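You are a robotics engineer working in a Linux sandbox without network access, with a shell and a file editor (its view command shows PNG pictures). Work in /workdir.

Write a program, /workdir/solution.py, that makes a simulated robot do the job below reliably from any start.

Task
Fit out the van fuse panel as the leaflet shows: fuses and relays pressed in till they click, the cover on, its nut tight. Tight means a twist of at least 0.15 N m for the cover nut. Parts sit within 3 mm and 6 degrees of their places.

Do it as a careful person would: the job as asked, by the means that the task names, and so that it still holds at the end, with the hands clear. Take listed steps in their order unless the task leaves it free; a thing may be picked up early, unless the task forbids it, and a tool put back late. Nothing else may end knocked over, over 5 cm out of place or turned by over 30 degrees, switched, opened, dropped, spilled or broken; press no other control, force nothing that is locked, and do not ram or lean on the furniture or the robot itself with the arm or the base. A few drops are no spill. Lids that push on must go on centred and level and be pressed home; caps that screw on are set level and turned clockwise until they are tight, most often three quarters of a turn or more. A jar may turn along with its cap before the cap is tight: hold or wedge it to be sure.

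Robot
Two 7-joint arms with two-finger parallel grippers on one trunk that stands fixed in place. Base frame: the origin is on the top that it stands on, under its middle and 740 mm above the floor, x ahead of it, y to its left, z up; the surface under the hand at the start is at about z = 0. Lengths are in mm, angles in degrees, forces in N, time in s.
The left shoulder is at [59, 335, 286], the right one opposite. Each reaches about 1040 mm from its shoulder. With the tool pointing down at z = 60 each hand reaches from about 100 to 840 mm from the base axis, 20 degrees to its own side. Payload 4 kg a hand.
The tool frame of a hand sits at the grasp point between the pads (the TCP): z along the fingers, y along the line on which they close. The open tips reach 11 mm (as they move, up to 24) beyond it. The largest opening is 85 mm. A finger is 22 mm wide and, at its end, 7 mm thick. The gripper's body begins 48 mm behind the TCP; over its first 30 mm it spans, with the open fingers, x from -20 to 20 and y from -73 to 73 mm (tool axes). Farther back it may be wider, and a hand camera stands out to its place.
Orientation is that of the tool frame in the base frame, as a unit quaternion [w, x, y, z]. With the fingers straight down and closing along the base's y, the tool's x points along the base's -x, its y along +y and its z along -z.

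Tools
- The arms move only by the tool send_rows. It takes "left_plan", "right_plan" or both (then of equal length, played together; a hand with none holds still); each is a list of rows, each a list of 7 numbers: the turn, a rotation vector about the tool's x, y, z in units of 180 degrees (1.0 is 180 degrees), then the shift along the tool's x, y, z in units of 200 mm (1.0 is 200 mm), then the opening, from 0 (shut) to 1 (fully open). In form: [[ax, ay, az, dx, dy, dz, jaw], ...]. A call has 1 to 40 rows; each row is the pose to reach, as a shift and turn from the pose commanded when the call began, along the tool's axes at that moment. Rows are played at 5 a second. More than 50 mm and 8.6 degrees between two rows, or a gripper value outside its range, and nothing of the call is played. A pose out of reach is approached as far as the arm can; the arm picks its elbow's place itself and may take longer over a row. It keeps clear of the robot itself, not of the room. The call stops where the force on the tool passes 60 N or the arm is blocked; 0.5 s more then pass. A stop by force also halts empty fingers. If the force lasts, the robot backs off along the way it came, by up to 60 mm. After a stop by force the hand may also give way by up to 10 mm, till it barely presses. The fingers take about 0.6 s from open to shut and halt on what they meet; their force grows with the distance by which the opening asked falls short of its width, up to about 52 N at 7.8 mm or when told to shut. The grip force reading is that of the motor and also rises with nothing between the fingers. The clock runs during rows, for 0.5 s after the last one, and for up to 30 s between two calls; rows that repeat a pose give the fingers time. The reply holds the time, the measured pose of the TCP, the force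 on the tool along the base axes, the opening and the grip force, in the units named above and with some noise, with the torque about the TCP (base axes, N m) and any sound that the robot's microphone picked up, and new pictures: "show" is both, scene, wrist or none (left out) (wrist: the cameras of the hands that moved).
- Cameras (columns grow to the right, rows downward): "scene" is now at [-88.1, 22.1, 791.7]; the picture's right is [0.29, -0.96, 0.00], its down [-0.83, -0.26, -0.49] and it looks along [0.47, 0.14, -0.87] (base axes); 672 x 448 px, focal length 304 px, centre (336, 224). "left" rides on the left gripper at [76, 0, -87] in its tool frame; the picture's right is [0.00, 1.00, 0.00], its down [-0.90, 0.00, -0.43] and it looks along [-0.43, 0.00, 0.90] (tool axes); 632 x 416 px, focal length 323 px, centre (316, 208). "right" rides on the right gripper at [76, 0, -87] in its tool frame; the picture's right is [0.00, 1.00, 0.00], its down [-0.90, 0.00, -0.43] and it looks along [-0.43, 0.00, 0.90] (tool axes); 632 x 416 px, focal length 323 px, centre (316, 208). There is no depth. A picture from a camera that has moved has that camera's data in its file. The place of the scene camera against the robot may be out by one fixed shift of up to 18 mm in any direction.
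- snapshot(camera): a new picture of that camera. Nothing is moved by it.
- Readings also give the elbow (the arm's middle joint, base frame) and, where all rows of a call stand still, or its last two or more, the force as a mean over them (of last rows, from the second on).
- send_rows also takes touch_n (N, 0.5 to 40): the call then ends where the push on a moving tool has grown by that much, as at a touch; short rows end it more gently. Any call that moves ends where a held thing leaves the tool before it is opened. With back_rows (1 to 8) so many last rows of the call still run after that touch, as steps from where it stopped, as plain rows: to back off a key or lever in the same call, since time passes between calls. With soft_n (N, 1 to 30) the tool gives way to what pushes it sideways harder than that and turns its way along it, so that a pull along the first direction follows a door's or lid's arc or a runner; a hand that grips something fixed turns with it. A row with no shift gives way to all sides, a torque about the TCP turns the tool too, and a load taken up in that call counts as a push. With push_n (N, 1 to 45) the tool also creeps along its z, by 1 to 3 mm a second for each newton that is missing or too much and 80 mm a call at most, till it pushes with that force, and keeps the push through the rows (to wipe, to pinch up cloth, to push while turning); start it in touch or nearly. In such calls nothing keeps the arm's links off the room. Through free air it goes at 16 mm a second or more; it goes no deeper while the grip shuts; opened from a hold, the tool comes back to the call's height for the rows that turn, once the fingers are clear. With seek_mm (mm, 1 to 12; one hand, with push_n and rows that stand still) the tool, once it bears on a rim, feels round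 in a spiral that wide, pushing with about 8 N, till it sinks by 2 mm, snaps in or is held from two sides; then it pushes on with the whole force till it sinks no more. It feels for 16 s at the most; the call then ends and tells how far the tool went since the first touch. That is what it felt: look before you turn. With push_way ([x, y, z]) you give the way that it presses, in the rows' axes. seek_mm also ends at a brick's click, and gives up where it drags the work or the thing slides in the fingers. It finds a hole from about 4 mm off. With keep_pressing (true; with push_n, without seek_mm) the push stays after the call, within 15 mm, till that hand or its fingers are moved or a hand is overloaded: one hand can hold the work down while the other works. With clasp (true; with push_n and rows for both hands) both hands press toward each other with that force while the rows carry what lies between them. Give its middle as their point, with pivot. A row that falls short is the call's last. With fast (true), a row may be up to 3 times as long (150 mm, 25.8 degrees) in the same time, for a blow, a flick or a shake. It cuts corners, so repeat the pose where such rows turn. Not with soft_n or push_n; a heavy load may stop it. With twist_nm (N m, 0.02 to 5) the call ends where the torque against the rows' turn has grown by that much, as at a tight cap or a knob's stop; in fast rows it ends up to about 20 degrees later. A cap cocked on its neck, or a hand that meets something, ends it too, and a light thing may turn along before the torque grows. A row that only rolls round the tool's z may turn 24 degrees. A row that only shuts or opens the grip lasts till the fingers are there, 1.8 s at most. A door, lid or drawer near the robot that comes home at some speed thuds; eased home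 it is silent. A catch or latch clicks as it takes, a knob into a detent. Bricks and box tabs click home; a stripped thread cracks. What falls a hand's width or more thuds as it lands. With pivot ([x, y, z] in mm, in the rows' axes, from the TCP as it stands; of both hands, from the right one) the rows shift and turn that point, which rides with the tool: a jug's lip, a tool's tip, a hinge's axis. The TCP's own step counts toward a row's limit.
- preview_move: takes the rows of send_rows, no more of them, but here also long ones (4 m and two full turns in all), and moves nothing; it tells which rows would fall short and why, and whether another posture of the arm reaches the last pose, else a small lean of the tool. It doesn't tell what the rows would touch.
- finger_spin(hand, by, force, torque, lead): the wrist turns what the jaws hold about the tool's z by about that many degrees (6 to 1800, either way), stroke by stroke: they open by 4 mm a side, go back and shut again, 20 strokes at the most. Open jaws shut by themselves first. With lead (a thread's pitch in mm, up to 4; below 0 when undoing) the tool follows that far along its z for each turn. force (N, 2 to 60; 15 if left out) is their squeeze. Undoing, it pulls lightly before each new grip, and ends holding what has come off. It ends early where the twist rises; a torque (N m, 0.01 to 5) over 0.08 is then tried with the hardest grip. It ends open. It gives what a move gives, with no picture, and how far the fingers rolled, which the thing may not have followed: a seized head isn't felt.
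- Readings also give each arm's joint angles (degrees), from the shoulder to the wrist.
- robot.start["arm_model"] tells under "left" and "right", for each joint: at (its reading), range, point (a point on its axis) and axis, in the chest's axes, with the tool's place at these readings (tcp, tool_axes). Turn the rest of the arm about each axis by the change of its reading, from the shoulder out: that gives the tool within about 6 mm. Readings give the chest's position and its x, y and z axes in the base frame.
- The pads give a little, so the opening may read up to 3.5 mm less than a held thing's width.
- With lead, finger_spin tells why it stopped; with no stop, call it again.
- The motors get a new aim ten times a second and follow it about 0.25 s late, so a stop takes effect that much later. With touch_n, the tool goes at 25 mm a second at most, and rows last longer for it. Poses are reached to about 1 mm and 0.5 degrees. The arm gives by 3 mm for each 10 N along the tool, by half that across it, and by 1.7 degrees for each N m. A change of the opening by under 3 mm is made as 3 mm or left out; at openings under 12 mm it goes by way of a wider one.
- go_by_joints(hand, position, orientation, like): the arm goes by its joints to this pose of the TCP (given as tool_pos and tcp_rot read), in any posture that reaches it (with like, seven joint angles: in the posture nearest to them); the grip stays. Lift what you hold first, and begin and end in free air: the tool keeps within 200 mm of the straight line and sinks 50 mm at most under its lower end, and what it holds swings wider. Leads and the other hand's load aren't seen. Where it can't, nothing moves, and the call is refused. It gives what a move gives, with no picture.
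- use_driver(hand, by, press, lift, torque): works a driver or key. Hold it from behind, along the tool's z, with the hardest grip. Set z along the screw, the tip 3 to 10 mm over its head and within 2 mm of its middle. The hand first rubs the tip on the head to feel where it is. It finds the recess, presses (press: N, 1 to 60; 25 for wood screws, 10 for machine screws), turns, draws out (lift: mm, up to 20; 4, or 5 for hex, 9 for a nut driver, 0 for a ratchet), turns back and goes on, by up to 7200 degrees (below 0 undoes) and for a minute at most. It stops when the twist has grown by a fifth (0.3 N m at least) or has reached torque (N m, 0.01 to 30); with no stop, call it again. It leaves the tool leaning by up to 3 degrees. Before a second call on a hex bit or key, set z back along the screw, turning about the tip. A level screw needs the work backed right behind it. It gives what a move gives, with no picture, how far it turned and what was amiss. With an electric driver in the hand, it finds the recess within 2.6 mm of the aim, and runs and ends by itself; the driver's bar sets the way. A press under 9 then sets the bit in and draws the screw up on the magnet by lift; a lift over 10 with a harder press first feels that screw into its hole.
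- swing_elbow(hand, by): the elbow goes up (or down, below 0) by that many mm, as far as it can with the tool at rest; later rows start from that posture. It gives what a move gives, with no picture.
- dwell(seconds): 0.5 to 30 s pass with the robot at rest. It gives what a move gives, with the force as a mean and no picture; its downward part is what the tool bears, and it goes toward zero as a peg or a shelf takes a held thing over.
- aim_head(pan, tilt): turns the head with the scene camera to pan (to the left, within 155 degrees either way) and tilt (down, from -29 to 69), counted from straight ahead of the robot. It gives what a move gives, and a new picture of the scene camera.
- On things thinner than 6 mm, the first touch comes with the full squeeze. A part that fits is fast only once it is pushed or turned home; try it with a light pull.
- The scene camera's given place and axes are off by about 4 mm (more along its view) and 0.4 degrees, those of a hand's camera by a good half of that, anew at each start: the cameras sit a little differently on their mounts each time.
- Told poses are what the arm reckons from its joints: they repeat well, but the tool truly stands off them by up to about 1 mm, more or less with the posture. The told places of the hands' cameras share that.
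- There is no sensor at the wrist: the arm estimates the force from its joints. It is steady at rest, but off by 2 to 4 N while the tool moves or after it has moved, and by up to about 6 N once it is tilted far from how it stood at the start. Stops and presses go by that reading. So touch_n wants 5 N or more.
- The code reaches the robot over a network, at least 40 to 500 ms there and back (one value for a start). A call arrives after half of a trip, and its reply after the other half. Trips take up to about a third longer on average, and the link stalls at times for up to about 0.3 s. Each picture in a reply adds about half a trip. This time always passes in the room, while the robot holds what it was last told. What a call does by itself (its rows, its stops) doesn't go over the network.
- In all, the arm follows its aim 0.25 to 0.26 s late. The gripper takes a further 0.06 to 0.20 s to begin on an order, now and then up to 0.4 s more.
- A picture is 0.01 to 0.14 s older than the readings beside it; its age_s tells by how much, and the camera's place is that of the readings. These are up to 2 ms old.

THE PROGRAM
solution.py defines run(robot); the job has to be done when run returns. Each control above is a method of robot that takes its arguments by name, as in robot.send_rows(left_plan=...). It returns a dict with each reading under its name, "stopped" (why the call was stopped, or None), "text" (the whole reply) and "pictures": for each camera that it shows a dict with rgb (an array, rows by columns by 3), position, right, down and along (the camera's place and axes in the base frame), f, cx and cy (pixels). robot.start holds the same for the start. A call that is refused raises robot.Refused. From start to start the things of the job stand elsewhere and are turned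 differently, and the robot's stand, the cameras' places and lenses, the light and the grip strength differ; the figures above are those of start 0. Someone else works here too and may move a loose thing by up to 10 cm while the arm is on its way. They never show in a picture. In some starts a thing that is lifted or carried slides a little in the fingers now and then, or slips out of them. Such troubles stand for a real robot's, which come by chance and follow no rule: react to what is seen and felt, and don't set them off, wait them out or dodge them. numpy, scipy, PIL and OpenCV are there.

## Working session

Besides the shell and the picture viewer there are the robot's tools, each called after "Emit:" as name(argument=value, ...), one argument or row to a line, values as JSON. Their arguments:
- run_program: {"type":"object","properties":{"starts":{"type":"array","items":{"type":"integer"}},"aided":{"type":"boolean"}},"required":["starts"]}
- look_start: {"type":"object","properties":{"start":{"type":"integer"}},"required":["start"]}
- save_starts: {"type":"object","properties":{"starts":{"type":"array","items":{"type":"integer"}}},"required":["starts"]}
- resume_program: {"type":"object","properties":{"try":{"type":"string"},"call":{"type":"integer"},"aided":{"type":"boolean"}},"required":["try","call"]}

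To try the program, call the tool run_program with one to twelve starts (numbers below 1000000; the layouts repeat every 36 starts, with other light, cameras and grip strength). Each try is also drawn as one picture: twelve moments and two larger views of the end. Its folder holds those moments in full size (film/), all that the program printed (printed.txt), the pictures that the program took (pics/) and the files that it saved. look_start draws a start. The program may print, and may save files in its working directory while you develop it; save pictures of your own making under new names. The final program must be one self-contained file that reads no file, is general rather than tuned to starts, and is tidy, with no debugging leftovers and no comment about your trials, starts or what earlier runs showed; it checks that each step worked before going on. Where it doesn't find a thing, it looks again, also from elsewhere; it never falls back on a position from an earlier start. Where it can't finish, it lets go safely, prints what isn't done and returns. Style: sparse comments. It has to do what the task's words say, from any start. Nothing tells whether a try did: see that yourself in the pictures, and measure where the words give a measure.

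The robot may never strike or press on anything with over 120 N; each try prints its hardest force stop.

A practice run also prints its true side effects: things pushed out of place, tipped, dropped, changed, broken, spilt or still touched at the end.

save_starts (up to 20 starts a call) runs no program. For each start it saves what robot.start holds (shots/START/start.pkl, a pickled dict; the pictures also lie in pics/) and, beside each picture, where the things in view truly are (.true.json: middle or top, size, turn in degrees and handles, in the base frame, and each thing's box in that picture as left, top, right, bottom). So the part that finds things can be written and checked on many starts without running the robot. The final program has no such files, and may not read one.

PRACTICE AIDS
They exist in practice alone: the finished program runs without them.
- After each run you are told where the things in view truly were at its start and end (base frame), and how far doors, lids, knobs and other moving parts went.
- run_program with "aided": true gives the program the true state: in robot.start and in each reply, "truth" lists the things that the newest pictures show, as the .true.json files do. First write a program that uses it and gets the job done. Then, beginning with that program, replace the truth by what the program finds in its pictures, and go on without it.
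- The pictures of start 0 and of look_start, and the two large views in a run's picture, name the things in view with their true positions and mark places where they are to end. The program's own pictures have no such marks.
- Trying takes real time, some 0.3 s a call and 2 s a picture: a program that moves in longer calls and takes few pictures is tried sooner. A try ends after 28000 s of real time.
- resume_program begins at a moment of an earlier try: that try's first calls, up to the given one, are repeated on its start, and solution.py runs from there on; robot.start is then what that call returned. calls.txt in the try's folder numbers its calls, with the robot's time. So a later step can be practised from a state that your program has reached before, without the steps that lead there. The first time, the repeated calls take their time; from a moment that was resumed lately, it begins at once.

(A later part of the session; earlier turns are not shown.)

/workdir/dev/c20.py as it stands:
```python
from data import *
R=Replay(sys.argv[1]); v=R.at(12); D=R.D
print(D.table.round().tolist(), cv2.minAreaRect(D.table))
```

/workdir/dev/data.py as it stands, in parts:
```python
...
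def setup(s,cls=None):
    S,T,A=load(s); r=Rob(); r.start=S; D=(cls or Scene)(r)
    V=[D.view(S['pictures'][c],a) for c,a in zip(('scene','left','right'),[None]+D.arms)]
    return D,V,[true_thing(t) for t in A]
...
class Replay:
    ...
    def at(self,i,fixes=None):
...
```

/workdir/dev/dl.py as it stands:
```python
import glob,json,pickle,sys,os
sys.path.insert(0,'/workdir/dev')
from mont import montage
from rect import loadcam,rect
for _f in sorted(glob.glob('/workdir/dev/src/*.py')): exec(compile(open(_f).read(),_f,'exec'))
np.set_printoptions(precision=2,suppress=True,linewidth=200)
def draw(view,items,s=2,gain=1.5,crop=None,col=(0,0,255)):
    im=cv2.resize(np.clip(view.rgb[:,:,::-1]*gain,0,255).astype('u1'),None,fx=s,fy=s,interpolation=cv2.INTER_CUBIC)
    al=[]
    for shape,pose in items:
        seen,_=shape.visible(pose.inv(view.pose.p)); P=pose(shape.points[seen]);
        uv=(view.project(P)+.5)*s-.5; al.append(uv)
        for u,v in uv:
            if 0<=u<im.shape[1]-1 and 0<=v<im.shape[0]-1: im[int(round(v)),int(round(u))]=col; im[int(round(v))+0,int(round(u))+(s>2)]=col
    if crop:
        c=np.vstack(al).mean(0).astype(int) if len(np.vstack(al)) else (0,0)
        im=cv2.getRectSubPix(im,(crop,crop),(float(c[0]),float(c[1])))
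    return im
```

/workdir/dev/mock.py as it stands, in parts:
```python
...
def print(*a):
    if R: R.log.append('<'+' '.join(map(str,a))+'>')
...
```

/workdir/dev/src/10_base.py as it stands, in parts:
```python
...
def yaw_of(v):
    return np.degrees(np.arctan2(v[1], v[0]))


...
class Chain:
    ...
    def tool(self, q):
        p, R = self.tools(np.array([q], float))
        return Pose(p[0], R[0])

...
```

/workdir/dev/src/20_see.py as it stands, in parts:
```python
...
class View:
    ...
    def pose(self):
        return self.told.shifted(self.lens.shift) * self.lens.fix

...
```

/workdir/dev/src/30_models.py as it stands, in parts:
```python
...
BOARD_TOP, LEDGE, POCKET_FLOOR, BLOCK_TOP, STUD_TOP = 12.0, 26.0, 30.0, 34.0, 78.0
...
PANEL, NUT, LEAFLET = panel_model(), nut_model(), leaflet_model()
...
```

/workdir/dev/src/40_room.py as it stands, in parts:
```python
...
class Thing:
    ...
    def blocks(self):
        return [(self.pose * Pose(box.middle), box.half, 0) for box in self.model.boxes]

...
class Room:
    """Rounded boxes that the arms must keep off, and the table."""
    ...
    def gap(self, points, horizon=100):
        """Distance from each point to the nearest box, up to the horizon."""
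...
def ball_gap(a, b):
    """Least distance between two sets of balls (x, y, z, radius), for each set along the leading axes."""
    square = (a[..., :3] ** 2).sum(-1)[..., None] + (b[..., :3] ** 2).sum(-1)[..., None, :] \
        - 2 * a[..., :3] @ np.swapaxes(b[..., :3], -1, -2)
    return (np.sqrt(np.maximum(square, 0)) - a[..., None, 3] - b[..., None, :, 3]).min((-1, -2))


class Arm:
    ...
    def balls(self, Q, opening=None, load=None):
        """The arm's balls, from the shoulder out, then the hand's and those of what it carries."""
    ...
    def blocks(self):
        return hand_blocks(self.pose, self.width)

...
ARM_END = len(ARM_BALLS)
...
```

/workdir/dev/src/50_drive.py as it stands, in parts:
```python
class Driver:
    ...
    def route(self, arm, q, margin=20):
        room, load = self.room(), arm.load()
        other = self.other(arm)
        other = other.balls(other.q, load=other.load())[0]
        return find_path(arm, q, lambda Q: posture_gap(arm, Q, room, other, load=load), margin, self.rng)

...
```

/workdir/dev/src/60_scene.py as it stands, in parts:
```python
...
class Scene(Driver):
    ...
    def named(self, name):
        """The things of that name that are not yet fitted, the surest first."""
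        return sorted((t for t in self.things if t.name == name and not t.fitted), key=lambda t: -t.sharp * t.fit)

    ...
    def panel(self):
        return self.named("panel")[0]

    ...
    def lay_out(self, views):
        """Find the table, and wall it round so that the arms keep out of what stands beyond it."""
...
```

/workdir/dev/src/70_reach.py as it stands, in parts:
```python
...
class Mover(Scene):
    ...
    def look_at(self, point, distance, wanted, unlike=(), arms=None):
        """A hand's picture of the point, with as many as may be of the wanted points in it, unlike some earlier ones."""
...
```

View /workdir/view/a.png

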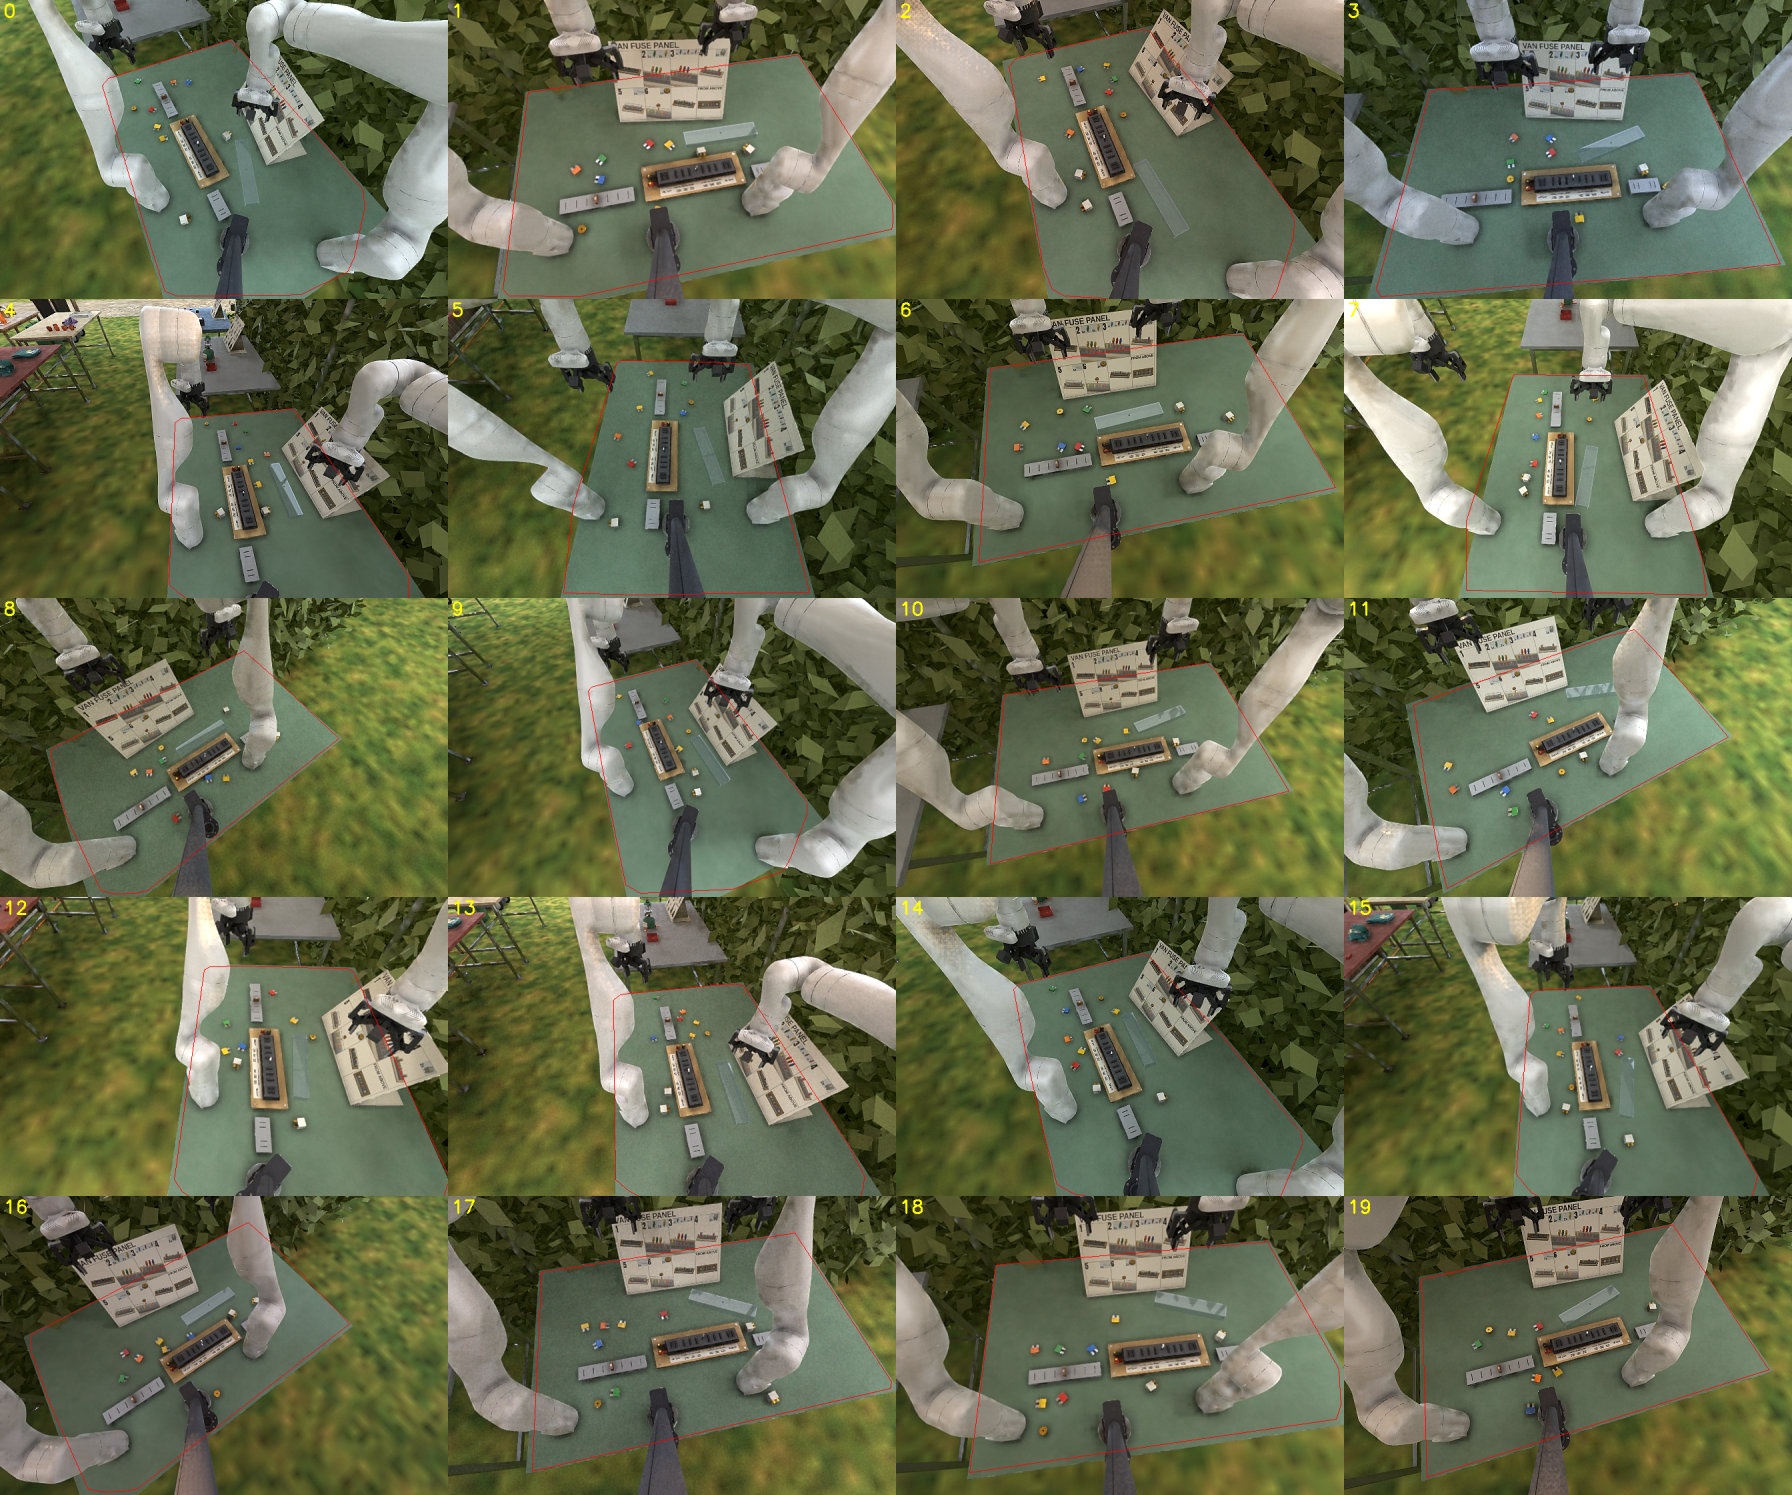

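```bash
cd /workdir/dev; export OMP_NUM_THREADS=1 OPENBLAS_NUM_THREADS=1; grep -h REFUSED ../runs/021_start1/printed.txt | cut -c1-420; tail -30 ../runs/021_start1/printed.txt | cut -c1-300; python3 c20.py 021_start1; python3 c20.py 021_start22
```

```text
[408 978s] REFUSED go_by_joints was refused: it found no way there; nothing moved {'position': array([ 175.7, -151.2,  129. ]), 'like': array([  17.2,   60. ,  -79.7,  115. , -105.2,  -40.1, -121.2])} [array([  33.4,   40.7,  -32.9,  108.1,   -7. ,   51.1, -147.3]), array([  29.8,  -35.4,   80.3,  111.8,   35.6,   77.7, -140.2])]
[409 982s] REFUSED go_by_joints was refused: it found no way there; nothing moved {'position': array([ 175.7, -151.2,  129. ]), 'like': array([  17.2,   60. ,  -79.7,  115. , -105.2,  -40.1, -121.2])} [array([  25.6,   50. ,  -55.6,  111.3,  -56.1,    6.4, -134.4]), array([  29.8,  -35.4,   80.3,  111.8,   35.6,   77.7, -140.2])]
[427 1021s] REFUSED go_by_joints was refused: it found no way there; nothing moved {'position': array([641.6, -92.6, 290.3]), 'like': array([ 39. ,  44.6,  19.1,  47.3,   6.3,  85.4, -13.5])} [array([  15.9,   55.5,  -84.5,   95.7, -107.1,  -80. ,  -80.1]), array([ 43.1,  44.1,  29.9,  50.6,  -1. ,  83.4, -17. ])]
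[427 1021s] REFUSED go_by_joints was refused: it found no way there; nothing moved {'position': array([639.5, -96.8, 289.2]), 'like': array([ 41. ,  44.3,  24.5,  48.9,   2.7,  84.4, -15.2])} [array([  15.9,   55.5,  -84.5,   95.7, -107.1,  -80. ,  -80.1]), array([ 43.1,  44.1,  29.9,  50.6,  -1. ,  83.4, -17. ])]
[466 1096s] REFUSED go_by_joints was refused: it found no way there; nothing moved {'position': array([195.8, 406.6, 110.4]), 'like': array([ -53.2,   51.8,  -61.4,  124.3, -144.7,  -78. ,  142.7])} [array([ -49.2,   52.3,  -56.2,  121.5, -142.3,  -72.9,  -35.8]), array([  9.9,  44.4,  -2.2,  55.7,   1.7,  79.9, 138.1])]
[476 1124s] REFUSED go_by_joints was refused: it found no way there; nothing moved {'position': array([497.4, 446.6,  59.2]), 'like': array([-37.4,  36.4, -11.9, 119.7, -49.1,  17.6,  -4.6])} [array([ -38. ,   37.8,  -24.1,  120.2, -103. ,  -30.5,  -12.8]), array([ 11.7,  44.1,  -3.1,  54.5,   2.4,  77.4, 135.6])]
[542 1296s]    . go_by_joints right {} p [ 614.3 -438.5  219.4] F [-0.5  1.3 -0.4] w 42.4 | hardest press of base, trunk or arm so far: 802 N | stops so far: 45, the hardest at 97 N | stopped (right hand): the force on the tool passed its limit at 74 N (the readings are from after the stop); the com
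the right arm didn't get through: stopped (right hand): the force on the tool passed its limit at 74 N (the readings are from after the stop); the commanded pose is now the measured one; trying again
[542 1296s] park right
[543 1299s]    . go_by_joints right {} p [ 614.3 -437.4  219.8] F [ 0.1  1.6 -0.1] w 42.8 | hardest press of base, trunk or arm so far: 802 N | stops so far: 46, the hardest at 97 N | stopped (right hand): the force on the tool passed its limit at 71 N (the readings are from after the stop); the com
the right arm didn't get through: stopped (right hand): the force on the tool passed its limit at 71 N (the readings are from after the stop); the commanded pose is now the measured one; trying again
[543 1299s] park right
[544 1303s]    . go_by_joints right {} p [ 613.8 -438.2  221.5] F [-1.   2.3  0.4] w 42.8 | hardest press of base, trunk or arm so far: 802 N | stops so far: 47, the hardest at 97 N | stopped (right hand): the force on the tool passed its limit at 75 N (the readings are from after the stop); the com
the right arm didn't get through: stopped (right hand): the force on the tool passed its limit at 75 N (the readings are from after the stop); the commanded pose is now the measured one; trying again
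[544 1303s] park right
[545 1306s]    . go_by_joints right {} p [ 614.2 -437.2  221.7] F [-2.9 -0.7 -1.4] w 42.4 | hardest press of base, trunk or arm so far: 802 N | stops so far: 48, the hardest at 97 N | stopped (right hand): the force on the tool passed its limit at 75 N (the readings are from after the stop); the com
the right arm didn't get through: stopped (right hand): the force on the tool passed its limit at 75 N (the readings are from after the stop); the commanded pose is now the measured one; trying again
[545 1306s] park right
[546 1309s]    . go_by_joints right {} p [ 613.3 -438.5  221.6] F [-0.8  1.  -0.3] w 42.4 | hardest press of base, trunk or arm so far: 802 N | stops so far: 49, the hardest at 97 N | stopped (right hand): the force on the tool passed its limit at 74 N (the readings are from after the stop); the com
the right arm didn't get through: stopped (right hand): the force on the tool passed its limit at 74 N (the readings are from after the stop); the commanded pose is now the measured one; trying again
the relay couldn't be fitted
[546 1309s] park left
[547 1312s]    . go_by_joints left {} p [299.6 450.1 260. ] F [-0.8  0.3  0.3] w 28.1 | hardest press of base, trunk or arm so far: 802 N | stops so far: 49, the hardest at 97 N
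[547 1312s] park right
[548 1314s]    . go_by_joints right {} p [ 613.6 -437.3  221.3] F [ 1.5  2.3 -1. ] w 42.8 | hardest press of base, trunk or arm so far: 802 N | stops so far: 50, the hardest at 97 N | stopped (right hand): the force on the tool passed its limit at 73 N (the readings are from after the stop); the com
the right arm didn't get through: stopped (right hand): the force on the tool passed its limit at 73 N (the readings are from after the stop); the commanded pose is now the measured one
[548 1314s] park right
[549 1315s]    . go_by_joints right {} p [ 613.7 -437.2  221.8] F [-0.9  0.3  0.6] w 42.4 | hardest press of base, trunk or arm so far: 802 N | stops so far: 51, the hardest at 97 N | stopped (right hand): the force on the tool passed its limit at 76 N (the readings are from after the stop); the com
the right arm didn't get through: stopped (right hand): the force on the tool passed its limit at 76 N (the readings are from after the stop); the commanded pose is now the measured one
[549 1315s] park right
[550 1316s]    . go_by_joints right {} p [ 613.2 -438.5  222. ] F [-1.2  2.6  0.7] w 42.8 | hardest press of base, trunk or arm so far: 802 N | stops so far: 52, the hardest at 97 N | stopped (right hand): the force on the tool passed its limit at 76 N (the readings are from after the stop); the com
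the right arm didn't get through: stopped (right hand): the force on the tool passed its limit at 76 N (the readings are from after the stop); the commanded pose is now the measured one
[550 1316s] park right
[551 1318s]    . go_by_joints right {} p [ 613.1 -439.2  220.3] F [ 1.7  0.6 -0.5] w 42.8 | hardest press of base, trunk or arm so far: 802 N | stops so far: 53, the hardest at 97 N | stopped (right hand): the force on the tool passed its limit at 69 N (the readings are from after the stop); the com
the right arm didn't get through: stopped (right hand): the force on the tool passed its limit at 69 N (the readings are from after the stop); the commanded pose is now the measured one
Not done: relay at 112 mm, cover, nut, tightening the nut
[[720.0, 480.0], [-40.0, 480.0], [-60.0, 460.0], [-100.0, 260.0], [-100.0, -740.0], [-80.0, -760.0], [-20.0, -800.0], [720.0, -800.0]] ((310.0, -160.0), (1280.0, 820.0), 90.0)
[[700.0, -660.0], [680.0, 380.0], [60.0, 404.0], [8.0, 382.0], [-80.0, 180.0], [-140.0, -60.0], [-140.0, -900.0], [340.0, -900.0], [700.0, -880.0]] ((280.0, -248.0120849609375), (1303.975830078125, 839.9998779296875), 90.0)
```

```bash
cd /workdir/dev; export OMP_NUM_THREADS=1 OPENBLAS_NUM_THREADS=1; cat > c22.py <<'EOF'
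from data import *
D,V,T=setup(1)
a=D.arms[1]
for q in ([ 43.1,  44.1,  29.9,  50.6,  -1. ,  83.4, -17. ],[ 11.7,  44.1,  -3.1,  54.5,   2.4,  77.4, 135.6],[9.9,  44.4,  -2.2,  55.7,   1.7,  79.9, 138.1]):
    q=np.array(q); P=a.chain.tool(q); print(P.p,P.R.round(2).tolist())
    b=a.balls(q,42)[0]
    k=np.argsort(-(b[:,0]+b[:,3]))[:5]
    for i in k: print('  ',i,b[i],b[i,0]+b[i,3])
R=Replay('021_start1')
print(len(R.rec))
for i,r in enumerate(R.rec[-12:]):
    print(r['n'],r['stack'],r['arms'][1]['pose'][0],r['arms'][1]['q'])
v=R.at(len(R.rec)-1); a=R.D.arms[1]; b=a.balls(a.q)[0]
print((b[:,0]+b[:,3]).round())
EOF
python3 c22.py
```

```text
[ 637.92 -101.29  289.68] [[0.98, 0.05, 0.21], [0.11, -0.96, -0.27], [0.19, 0.29, -0.94]]
   20 [695.32 -66.39 395.96  23.  ] 718.3204296381302
   24 [656.69 -81.84 455.57  22.  ] 678.6947347646527
   21 [664.59 -65.07 405.65  14.  ] 678.589283391991
   23 [655.21 -53.14 446.95  22.  ] 677.2147055821185
   22 [653.73 -24.45 438.33  22.  ] 675.7346763995843
[ 668.7  -188.77  233.01] [[-0.86, 0.5, 0.07], [0.5, 0.86, 0.01], [-0.05, 0.05, -1.0]]
   19 [ 697.68 -211.31  339.97   33.  ] 730.6760164645052
   33 [ 688.64 -147.13  303.13   26.  ] 714.6363555795795
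   32 [ 685.38 -157.15  261.17   22.  ] 707.3793855485135
   15 [ 661.08 -190.28  342.73   44.  ] 705.0830869227075
   25 [ 663.71 -189.76  304.83   38.  ] 701.7143344596286
[ 652.7  -215.94  222.31] [[-0.86, 0.5, 0.0], [0.5, 0.86, -0.0], [-0.0, -0.0, -1.0]]
   19 [ 688.94 -236.8   327.39   33.  ] 721.9363404097244
   14 [ 652.48 -215.41  531.81   52.  ] 704.4766364212451
   33 [ 677.39 -173.2   290.23   26.  ] 703.3913933402109
   15 [ 652.62 -215.69  332.31   44.  ] 696.616686294162
   16 [ 652.58 -215.6   372.31   43.  ] 695.5847713331916
107
473 ['look', 'look_at', 'look_at', 'look_over'] [ 668.6 -189.2  233. ] [ 11.7  44.1  -3.1  54.5   2.4  77.4 135.6]
480 ['look', 'look_at', 'look_at', 'look_over'] [ 668.6 -189.2  233. ] [ 11.7  44.1  -3.1  54.5   2.5  77.4 135.6]
482 ['look', 'look_at', 'look_at', 'look_over'] [ 668.6 -189.4  232.9] [ 11.7  44.1  -3.1  54.5   2.5  77.4 135.6]
500 ['look', 'pick', 'fit', 'fit'] [ 700.1 -140.5  297. ] [ 16.7  23.8   4.3 100.7 -57.    9.3 144.9]
507 ['look', 'pick', 'fit', 'fit'] [ 695.  -118.   289.5] [ 13.9  25.1   0.3  98.9 -54.4  12.8 143.8]
511 ['look', 'look_at', 'look_at', 'look_over'] [ 695.  -118.   289.5] [ 13.9  25.1   0.4  98.9 -54.3  12.8 143.7]
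514 ['look', 'look_at', 'look_at', 'look_over'] [ 695.  -118.   289.5] [ 13.9  25.1   0.3  98.9 -54.3  12.8 143.7]
517 ['look', 'look_at', 'look_at', 'look_over'] [ 695.4 -118.1  286.5] [ 16.2  25.1   2.2  99.4 -53.8  11.3 139.9]
519 ['look', 'look_at', 'look_at', 'look_over'] [ 695.4 -118.1  286.5] [ 16.2  25.1   2.2  99.4 -53.8  11.3 139.9]
522 ['look', 'look_at', 'look_at', 'look_over'] [ 685.6 -113.1  283.9] [ 16.3  24.6   2.3  99.7 -51.3  13.2 139.8]
527 ['look', 'look_at', 'look_at', 'look_over'] [ 685.4 -113.6  283.9] [ 16.2  24.6   2.1  99.7 -51.3  13.1 139.8]
531 ['look', 'look_at', 'look_at', 'look_over'] [ 685.3 -113.9  283.8] [ 16.   24.6   1.9  99.8 -51.2  13.  139.9]
[110. 113. 125. 141. 161. 195. 224. 259. 293. 332. 365. 404. 437. 484. 533. 657. 629. 598. 569. 664. 615. 606. 565. 585. 604. 676. 691. 680. 666. 634. 725. 716. 714. 699.]
```

```bash
cd /workdir/dev; export OMP_NUM_THREADS=1 OPENBLAS_NUM_THREADS=1; cat > c22.py <<'EOF'
from data import *
R=Replay('021_start22')
for i,r in enumerate(R.rec):
    if r['n']<22 or 400<r['n']<425:
        print(i,r['n'],r['arm'],r['stack'][1:],*[(a['pose'][0].round(),a['q']) for a in r['arms']])
v=R.at(9)
for t in R.D.things: print(t.name,t.pose.p,yaw_of(t.pose.R[:,0]))
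EOF
python3 c22.py; sed -n 1,22p ../runs/021_start22/calls.txt; grep -n -E '^\[(1[0-9]|41[0-9]) ' ../runs/021_start22/printed.txt | cut -c1-330; cat ../runs/021_start22/printed.txt | grep leaflet | head -3
```

```text
0 0 None ['survey', 'run', 'run'] (array([542., -43., 281.]), array([ 33.4,  45.1, -11.7,  44.5,   8.2,  91. , 138.4])) (array([ 487., -550.,  309.]), array([  -2.4,   26.7,   40.9,   76.7,  -17.2,   82.8, -137.7]))
1 0 left ['survey', 'run', 'run'] (array([542., -43., 281.]), array([ 33.4,  45.1, -11.7,  44.5,   8.2,  91. , 138.4])) (array([ 487., -550.,  309.]), array([  -2.4,   26.7,   40.9,   76.7,  -17.2,   82.8, -137.7]))
2 0 right ['survey', 'run', 'run'] (array([542., -43., 281.]), array([ 33.4,  45.1, -11.7,  44.5,   8.2,  91. , 138.4])) (array([ 487., -550.,  309.]), array([  -2.4,   26.7,   40.9,   76.7,  -17.2,   82.8, -137.7]))
3 3 None ['survey', 'survey', 'run'] (array([541., -42., 387.]), array([ 37.5,  51.9,  -0.8,   9.4,   0.6, 118.5, 142.3])) (array([ 487., -550.,  429.]), array([  -6.4,   26.5,   41.5,   54.1,  -17.8,  104.7, -139.9]))
4 4 left ['survey', 'survey', 'run'] (array([541., -42., 387.]), array([ 37.5,  51.9,  -0.8,   9.4,   0.6, 118.5, 142.3])) (array([ 487., -550.,  429.]), array([  -6.4,   26.5,   41.5,   54.1,  -17.8,  104.7, -139.9]))
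5 5 right ['survey', 'survey', 'run'] (array([541., -42., 387.]), array([ 37.5,  51.9,  -0.8,   9.4,   0.6, 118.5, 142.3])) (array([ 487., -550.,  429.]), array([  -6.4,   26.5,   41.5,   54.1,  -17.8,  104.7, -139.9]))
6 7 left ['look_at', 'look_at', 'look_over'] (array([ 267., -199.,  171.]), array([ 48.3,  45.4,  -3.3,  75.3, -35.5,  69.9, 114.6])) (array([ 487., -550.,  429.]), array([  -6.4,   26.5,   41.5,   54.2,  -17.8,  104.7, -139.9]))
7 9 left ['look_at', 'look_at', 'look_over'] (array([ 194., -263.,  159.]), array([ 70.9,  60.1,  -0.7,  37.7, -11.3,  95.7, -40.9])) (array([ 487., -550.,  429.]), array([  -6.4,   26.5,   41.5,   54.2,  -17.8,  104.6, -139.9]))
8 12 left ['look_at', 'look_at', 'look_over'] (array([ 176., -230.,  159.]), array([  97.8,   35.2,   34.2,   95.2,  -37.9,   42.5, -135.7])) (array([ 487., -550.,  429.]), array([  -6.4,   26.5,   41.5,   54.2,  -17.8,  104.7, -139.9]))
9 16 right ['look_at', 'look_at', 'look_over'] (array([450., 300., 260.]), array([  59.4,   36.1,   89.7,  100.8,  -36.4,   81.1, -143.3])) (array([ 263., -252.,  124.]), array([  58.6,   61.7,   82.8,  117.1,  -39. ,   94.7, -130.5]))
10 18 right ['look_at', 'look_at', 'look_over'] (array([450., 300., 260.]), array([  59.4,   36.1,   89.7,  100.8,  -36.4,   81.1, -143.3])) (array([ 158., -189.,  142.]), array([106. ,  25.1,  45.2, 129.2,  -3.1,  59.2, -57. ]))
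11 21 left ['pick', 'fit', 'fit'] (array([133., -62., 121.]), array([107.7,  30.2,  40. , 112.3, -26.1,  46.9, -75.8])) (array([ 300., -300.,  260.]), array([105. ,  21.6, 123.3, 122.6, -18.9,  70.8, -63.4]))
80 402 right ['look_at', 'look_at', 'look_over'] (array([449., 299., 260.]), array([ 49.7,  20.5,  61.5, 100.8, -19.1,  70.1, 106.9])) (array([  64., -584.,  125.]), array([-130.6,   56.7,  -85.1,  121.1,   50.1,   83.1,  -41.2]))
81 404 right ['look_at', 'look_at', 'look_over'] (array([449., 299., 260.]), array([ 49.6,  20.5,  61.5, 100.8, -19.1,  70.1, 106.9])) (array([  61., -633.,  109.]), array([-134.7,   62. ,  -81.9,  111.7,   50.2,   82.1,  121.8]))
82 410 right ['pick', 'fit', 'fit'] (array([ 227., -474.,  138.]), array([ 86.3,  64. ,  24.5,  38.2, -22.6,  54.3,  99.8])) (array([ 104., -597.,  105.]), array([-105.7,   66. ,  -81.4,  116.7,   56.8,   98.6,  151.4]))
83 420 right ['hand_over', 'hand_over', 'fit'] (array([450., 300., 260.]), array([ 51.9,  21.8,  65.6, 101. , -21. ,  70.6, 109.2])) (array([444.,  88., 157.]), array([-18.8,  68.5, -69.3, 112.1,  36.4,   5. , -48.1]))
84 422 left ['look_at', 'look_at', 'gauge'] (array([418., 110., 275.]), array([ 95.2,  13. ,  67.1, 108.7,  -3.7,  50.5, 151.6])) (array([444.,  88., 156.]), array([-18.6,  68.1, -68.7, 112.5,  36.2,   4.1, -48.4]))
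panel [ 175.99 -251.67    0.  ] -88.66112892641752
leaflet [ 575.09 -320.39    0.  ] -89.03105052531161
fuse holder [138.37  90.59   0.  ] 90.54760540168097
cover [ 353.97 -329.14    0.  ] 91.42860883093871
1 1.8 s send_rows
2 3.6 s send_rows
3 3.8 s snapshot
4 4.0 s snapshot
5 4.2 s snapshot
6 12.0 s go_by_joints
7 12.1 s snapshot
8 20.9 s go_by_joints
9 21.0 s snapshot
10 24.1 s go_by_joints
11 27.5 s go_by_joints
12 27.6 s snapshot
13 31.4 s go_by_joints
14 34.3 s go_by_joints
15 36.1 s go_by_joints
16 36.2 s snapshot
17 40.9 s go_by_joints
18 41.0 s snapshot
19 54.1 s go_by_joints
20 58.3 s go_by_joints
21 58.4 s snapshot
22 62.0 s go_by_joints
5:[12 28s] look_at [ 175.99 -251.67   34.  ]
6:[12 28s] park left
7:[14 34s]    . go_by_joints right {} p [ 361.6 -293.   205.4] F [1.  1.  0.4] w 85.1 | the right wrist leant on something, up to 22 N | stops so far: 1 | stopped (right hand): the arm was blocked; the commanded pose is now the measured one
8:[14 34s] look_at [ 175.99 -251.67   34.  ]
9:[15 36s]    . go_by_joints right {} p [ 263.4 -251.8  124.5] F [ 1.8  1.  -1.2] w 85.1 | the right wrist leant on something, up to 11 N | stops so far: 1
10:[16 36s] look_at [ 175.99 -251.67   34.  ]
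11:[17 41s]    . go_by_joints right {} p [ 158.5 -188.7  142.5] F [-0.4  1.3 -2. ] w 85.1 | stops so far: 1
12:[18 41s] survey cpu 13.285895008 panel [ 194.49 -250.15   -0.72] -90.02649266914224
13:[18 41s]    fix [-1.11  5.01 -5.07] [ 0.21 -0.26  0.57]
14:[18 41s]    fix [ 0.46 -2.26 -1.06] [-0.36  0.06 -0.06]
15:[18 41s]    fix [-0.01 -0.18 -2.1 ] [-0.11 -0.16 -0.22]
16:[18 41s]        panel [ 194.49 -250.15   -0.72] up [-0. -0.  1.] sharp 0.32 fit 0.84 no truth
17:[18 41s]        leaflet [ 575.63 -320.35    0.  ] up [0. 0. 1.] sharp 0.39 fit 0.78 d [ 3.63 -1.35  0.  ] yaw -0.7
18:[18 41s]        fuse holder [159.25  99.02   0.  ] up [0. 0. 1.] sharp 0.42 fit 0.52 no truth
19:[18 41s]        relay holder [ 159.68 -508.37    0.  ] up [0. 0. 1.] sharp 0.72 fit 0.69 no truth
20:[18 41s]        cover [  61.03 -700.69    0.  ] up [0. 0. 1.] sharp 0.39 fit 0.71 d [-295.97 -368.69    0.  ] yaw 52.8
21:[18 41s]        blue fuse [229.69 -31.53   4.45] up [1. 0. 0.] sharp 0.58 fit 0.98 d [ 0.2  -1.02  0.  ] yaw -0.6
22:[18 41s]        nut [238.53  59.89   7.  ] up [0. 0. 1.] sharp 0.41 fit 0.60 d [ 0.53 -0.11  0.  ] yaw -23.1
23:[18 41s]        relay [ -17.48 -446.82   14.  ] up [1. 0. 0.] sharp 0.39 fit 0.60 d [0.02 1.08 0.  ] yaw 2.8
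24:[18 41s]        yellow fuse [303.12 120.06   4.45] up [1. 0. 0.] sharp 0.39 fit 0.60 d [-2.16 -1.19  0.  ] yaw -2.0
25:[18 41s]        green fuse [324.29  57.47   4.45] up [1. 0. 0.] sharp 0.39 fit 0.60 d [-2.21 -1.71  0.  ] yaw 0.3
26:[18 41s]        orange fuse [ 354.32 -135.2     4.45] up [1. 0. 0.] sharp 0.38 fit 0.60 d [-1.47  0.48  0.  ] yaw -1.1
27:[18 41s]        red fuse [285.37 280.9    4.45] up [1. 0. 0.] sharp 0.38 fit 0.60 d [-2.08 -3.36  0.  ] yaw -1.2
28:[18 41s]        yellow fuse [132.82 -62.07  23.35] up [0. 0. 1.] sharp 0.36 fit 0.69 d [ 1.82 -3.07  0.  ] yaw 7.7
29:[18 41s] === FIT yellow fuse -72
30:[18 41s] park right
31:[19 54s]    . go_by_joints right {} p [ 300.5 -300.   259.6] F [-1.1  3.4  0.3] w 85.1 | stops so far: 1
565:[410 989s] grasp relay right cost 51 tilt 30 open 50 sharp 1.61 fit 0.88 up [-1. -0. -0.] [  58.44 -582.46   13.99] d [-0.32 -0.44 -0.01] yaw 0.2
566:[411 992s]    . send_rows right {} p [  88.4 -589.2   74.3] F [ 0.4  1.1 -0.7] w 49.6 | stops so far: 6
567:[412 994s]    . send_rows right {'touch_n': 10} p [  68.  -580.2   35.3] F [1.2 1.8 0.4] w 49.6 | stops so far: 6
568:[413 996s]    . send_rows right {} p [  68.1 -580.2   35.4] F [0.9 1.7 0.3] w 36.1 | stops so far: 6
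569:[414 999s]    . send_rows right {} p [ 104.4 -596.9  104.8] F [0.6 2.9 0.4] w 36.1 | stops so far: 6
570:[414 999s]    width 36.1
571:[414 999s] hand_over right
572:[414 999s] park left
573:[415 1002s]    . go_by_joints left {} p [ 521.4 -124.   225.4] F [ 0.  -0.9  0.3] w 0.0 | stops so far: 6
574:[416 1006s]    . go_by_joints left {} p [449.7 300.2 259.8] F [-0.3 -1.9 -0.2] w 0.0 | stops so far: 6
575:[417 1011s]    . go_by_joints right {} p [ 382.2 -156.4  202.2] F [ 0.2  1.8 -0.5] w 36.1 | the right wrist leant on something, up to 43 N | hardest press of base, trunk or arm so far: 31 N | stops so far: 7 | stopped (right hand): the arm was blocked; the commanded pose is now the measured one
577:[417 1011s] hand_over right
578:[418 1015s]    . go_by_joints right {} p [433.2 -68.  112.1] F [-0.8 -0.1  1.2] w 36.1 | the right wrist leant on something, up to 7 N | hardest press of base, trunk or arm so far: 31 N | stops so far: 7
579:[419 1018s]    . go_by_joints right {} p [443.6  87.7 156.6] F [-2.3  1.9  2.3] w 36.1 | hardest press of base, trunk or arm so far: 31 N | stops so far: 7
[18 41s]        leaflet [ 575.63 -320.35    0.  ] up [0. 0. 1.] sharp 0.39 fit 0.78 d [ 3.63 -1.35  0.  ] yaw -0.7
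[69 158s]        leaflet [ 575.63 -320.35    0.  ] up [0. 0. 1.] sharp 0.39 fit 0.78 d [ 3.63 -1.35  0.  ] yaw -0.7
[244 576s]        leaflet [ 575.63 -320.35    0.  ] up [0. 0. 1.] sharp 0.39 fit 0.78 d [ 3.63 -1.35  0.  ] yaw -0.7
```

```bash
cd /workdir/dev; export OMP_NUM_THREADS=1 OPENBLAS_NUM_THREADS=1; cat > c22.py <<'EOF'
from data import *
R=Replay('021_start22')
v=R.at(9); D=R.D
a=D.arms[1]
L=Room(D.named('leaflet')[0].blocks())
def show(q0,q1):
    for s in np.linspace(0,1,11):
        q=q0+(q1-q0)*s; b=a.balls(q,85)[0]; g=L.gap(b[:,:3],300)-b[:,3]
        print(round(s,2),a.chain.tool(q).p.round(),a.chain.tool(q).R[:,2].round(2),'leaflet gap',g.min().round(),g.argmin(),'max x',(b[:,0]+b[:,3]).max().round(), 'self',ball_gap(b[ARM_END-1:],b[:6]).round(), ball_gap(b[ARM_END:],b[:12]).round())
show(np.array([  -6.4,   26.5,   41.5,   54.2,  -17.8,  104.7, -139.9]),np.array([  58.6,   61.7,   82.8,  117.1,  -39. ,   94.7, -130.5]))
print(a.chain.limits, a.chain.points)
EOF
python3 c22.py; ls ../runs/021_start22/film
```

```text
0.0 [ 486. -550.  429.] [-0.  0. -1.] leaflet gap 185.0 30 max x 561.0 self 255.0 63.0
0.1 [ 490. -510.  377.] [-0.1   0.06 -0.99] leaflet gap 144.0 26 max x 575.0 self 240.0 64.0
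0.2 [ 484. -470.  330.] [-0.2   0.1  -0.97] leaflet gap 117.0 26 max x 599.0 self 224.0 65.0
0.3 [ 471. -430.  288.] [-0.3   0.12 -0.95] leaflet gap 93.0 19 max x 614.0 self 208.0 66.0
0.4 [ 451. -393.  252.] [-0.38  0.13 -0.92] leaflet gap 66.0 19 max x 620.0 self 191.0 67.0
0.5 [ 426. -359.  222.] [-0.45  0.13 -0.89] leaflet gap 63.0 19 max x 616.0 self 175.0 68.0
0.6 [ 396. -330.  195.] [-0.5   0.11 -0.86] leaflet gap 69.0 19 max x 604.0 self 159.0 70.0
0.7 [ 364. -304.  173.] [-0.55  0.09 -0.83] leaflet gap 82.0 19 max x 585.0 self 144.0 71.0
0.8 [ 331. -282.  155.] [-0.57  0.07 -0.82] leaflet gap 100.0 19 max x 560.0 self 129.0 72.0
0.9 [ 297. -265.  139.] [-0.59  0.04 -0.81] leaflet gap 121.0 14 max x 531.0 self 110.0 73.0
1.0 [ 264. -252.  125.] [-0.59  0.   -0.81] leaflet gap 137.0 14 max x 497.0 self 91.0 74.0
[[-175.  175.]
 [-126.  126.]
 [-175.  175.]
 [   2.  145.]
 [-175.  175.]
 [-117.  117.]
 [-175.  175.]] [[  59.87 -330.22  157.7 ]
 [  59.89 -335.63  286.  ]
 [  59.87 -341.98  496.39]
 [  59.87 -335.58  706.76]
 [  59.78 -329.18  915.12]
 [  59.8  -329.07 1021.09]
 [  59.82 -328.82 1188.49]]
00_0s.png
01_62s.png
02_103s.png
03_171s.png
04_238s.png
05_372s.png
06_512s.png
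07_712s.png
08_834s.png
09_1032s.png
10_1181s.png
11_1416s.png
```

```bash
cd /workdir/dev; export OMP_NUM_THREADS=1 OPENBLAS_NUM_THREADS=1; cat > c22.py <<'EOF'
from data import *
R=Replay('021_start22')
R.at(9); qL=R.D.arms[0].q; PL=R.D.arms[0].pose
v=R.at(8); D=R.D
V=[R.at(i) for i in range(6)]; D.lay_out(V); R.at(8)
a=D.arms[1]
L=Room(D.named('leaflet')[0].blocks())
def show(q0,q1,n=16):
    for s in np.linspace(0,1,n):
        q=q0+(q1-q0)*s; b=a.balls(q,85)[0]; g=L.gap(b[:,:3],300)-b[:,3]
        print(round(s,2),q.round(),a.chain.tool(q).p.round(),a.chain.tool(q).R[:,2].round(2),'leaflet gap',g.min().round(),g.argmin(),'max x',(b[:,0]+b[:,3]).max().round(), 'self',ball_gap(b[ARM_END-1:],b[:6]).round(), ball_gap(b[ARM_END:],b[:12]).round(), ball_gap(b[ARM_END+4:],b[:14]).round())
def goto(stroke,sight=()):
    D.arms[0].q=qL; D.arms[0].pose=PL
    path=D.route(a,stroke.q_start); print(path)
    for p,q in zip(path,path[1:]): show(p,q)
    raise SystemExit
D.goto=goto
try: D.look_at(D.panel.pose(BLOCK_TOP*Z),270,D.panel.pose(PANEL.corners),[],[a])
except SystemExit: pass
print()
show(np.array([-105.7,   66. ,  -81.4,  116.7,   56.8,   98.6,  151.4]),np.array([-18.8,  68.5, -69.3, 112.1,  36.4,   5. , -48.1]))
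EOF
python3 c22.py
```

```text
[array([  -6.4,   26.5,   41.5,   54.2,  -17.8,  104.7, -139.9]), array([  53.69,   44.11,   67.9 ,  111.01,  -27.9 ,   90.26, -149.32])]
0.0 [  -6.   26.   42.   54.  -18.  105. -140.] [ 486. -550.  429.] [-0.  0. -1.] leaflet gap 185.0 30 max x 561.0 self 255.0 63.0 69.0
0.07 [  -2.   28.   43.   58.  -18.  104. -141.] [ 489. -525.  403.] [-0.05  0.03 -1.  ] leaflet gap 164.0 30 max x 569.0 self 246.0 64.0 71.0
0.13 [   2.   29.   45.   62.  -19.  103. -141.] [ 490. -499.  378.] [-0.1   0.05 -0.99] leaflet gap 144.0 26 max x 575.0 self 237.0 65.0 73.0
0.2 [   6.   30.   47.   66.  -20.  102. -142.] [ 487. -474.  355.] [-0.14  0.07 -0.99] leaflet gap 129.0 26 max x 584.0 self 227.0 66.0 74.0
0.27 [  10.   31.   49.   69.  -20.  101. -142.] [ 482. -449.  332.] [-0.19  0.09 -0.98] leaflet gap 121.0 26 max x 593.0 self 218.0 67.0 75.0
0.33 [  14.   32.   50.   73.  -21.  100. -143.] [ 473. -424.  311.] [-0.24  0.09 -0.97] leaflet gap 118.0 19 max x 599.0 self 208.0 68.0 76.0
0.4 [  18.   34.   52.   77.  -22.   99. -144.] [ 462. -401.  291.] [-0.29  0.1  -0.95] leaflet gap 101.0 19 max x 603.0 self 198.0 69.0 77.0
0.47 [  22.   35.   54.   81.  -23.   98. -144.] [ 449. -378.  273.] [-0.33  0.1  -0.94] leaflet gap 88.0 19 max x 603.0 self 188.0 70.0 77.0
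0.53 [  26.   36.   56.   84.  -23.   97. -145.] [ 434. -357.  256.] [-0.37  0.1  -0.92] leaflet gap 81.0 19 max x 601.0 self 178.0 72.0 78.0
0.6 [  30.   37.   57.   88.  -24.   96. -146.] [ 416. -337.  240.] [-0.41  0.09 -0.91] leaflet gap 82.0 19 max x 596.0 self 168.0 73.0 79.0
0.67 [  34.   38.   59.   92.  -25.   95. -146.] [ 397. -318.  226.] [-0.45  0.08 -0.89] leaflet gap 89.0 19 max x 588.0 self 158.0 74.0 80.0
0.73 [  38.   39.   61.   96.  -25.   94. -147.] [ 376. -301.  212.] [-0.48  0.07 -0.87] leaflet gap 98.0 19 max x 577.0 self 149.0 75.0 81.0
0.8 [  42.   41.   63.  100.  -26.   93. -147.] [ 354. -286.  200.] [-0.51  0.05 -0.86] leaflet gap 107.0 19 max x 565.0 self 140.0 76.0 82.0
0.87 [  46.   42.   64.  103.  -27.   92. -148.] [ 331. -273.  190.] [-0.54  0.04 -0.84] leaflet gap 120.0 19 max x 550.0 self 131.0 77.0 83.0
0.93 [  50.   43.   66.  107.  -27.   91. -149.] [ 307. -261.  180.] [-0.57  0.02 -0.82] leaflet gap 134.0 19 max x 534.0 self 117.0 78.0 84.0
1.0 [  54.   44.   68.  111.  -28.   90. -149.] [ 282. -252.  172.] [-0.59  0.   -0.81] leaflet gap 150.0 19 max x 516.0 self 103.0 79.0 84.0

0.0 [-106.   66.  -81.  117.   57.   99.  151.] [ 103. -597.  105.] [-0.46  0.2  -0.87] leaflet gap 236.0 2 max x 297.0 self 113.0 69.0 77.0
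0.07 [-100.   66.  -81.  116.   55.   92.  138.] [ 157. -578.   91.] [-0.39  0.21 -0.9 ] leaflet gap 236.0 2 max x 329.0 self 128.0 76.0 83.0
0.13 [-94.  66. -80. 116.  54.  86. 125.] [ 208. -552.   81.] [-0.32  0.23 -0.92] leaflet gap 217.0 32 max x 360.0 self 141.0 83.0 90.0
0.2 [-88.  66. -79. 116.  53.  80. 112.] [ 257. -520.   73.] [-0.26  0.26 -0.93] leaflet gap 166.0 32 max x 388.0 self 161.0 89.0 98.0
0.27 [-83.  67. -78. 115.  51.  74.  98.] [ 302. -482.   68.] [-0.2   0.29 -0.94] leaflet gap 121.0 32 max x 415.0 self 176.0 96.0 107.0
0.33 [-77.  67. -77. 115.  50.  67.  85.] [ 342. -439.   66.] [-0.14  0.34 -0.93] leaflet gap 81.0 32 max x 438.0 self 195.0 101.0 115.0
0.4 [-71.  67. -77. 115.  49.  61.  72.] [ 377. -392.   66.] [-0.1   0.39 -0.91] leaflet gap 49.0 32 max x 464.0 self 196.0 107.0 123.0
0.47 [-65.  67. -76. 115.  47.  55.  58.] [ 407. -342.   69.] [-0.06  0.45 -0.89] leaflet gap 22.0 32 max x 491.0 self 197.0 112.0 130.0
0.53 [-59.  67. -75. 114.  46.  49.  45.] [ 431. -289.   74.] [-0.03  0.51 -0.86] leaflet gap 4.0 32 max x 513.0 self 198.0 116.0 136.0
0.6 [-54.  68. -74. 114.  45.  42.  32.] [ 450. -234.   82.] [-0.01  0.57 -0.82] leaflet gap -8.0 32 max x 527.0 self 199.0 120.0 141.0
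0.67 [-48.  68. -73. 114.  43.  36.  18.] [ 462. -179.   91.] [ 0.01  0.62 -0.78] leaflet gap -16.0 32 max x 536.0 self 200.0 124.0 144.0
0.73 [-42.  68. -73. 113.  42.  30.   5.] [ 469. -123.  102.] [ 0.02  0.68 -0.73] leaflet gap -16.0 32 max x 546.0 self 201.0 127.0 145.0
0.8 [-36.  68. -72. 113.  40.  24.  -8.] [471. -68. 114.] [ 0.02  0.73 -0.68] leaflet gap -10.0 32 max x 557.0 self 203.0 129.0 146.0
0.87 [-30.  68. -71. 113.  39.  17. -22.] [467. -15. 128.] [ 0.02  0.78 -0.62] leaflet gap 14.0 33 max x 561.0 self 204.0 131.0 146.0
0.93 [-25.  68. -70. 112.  38.  11. -35.] [458.  37. 142.] [ 0.01  0.83 -0.56] leaflet gap 31.0 24 max x 558.0 self 205.0 132.0 145.0
1.0 [-19.  68. -69. 112.  36.   5. -48.] [444.  87. 157.] [ 0.    0.87 -0.5 ] leaflet gap 58.0 24 max x 547.0 self 206.0 133.0 144.0
```

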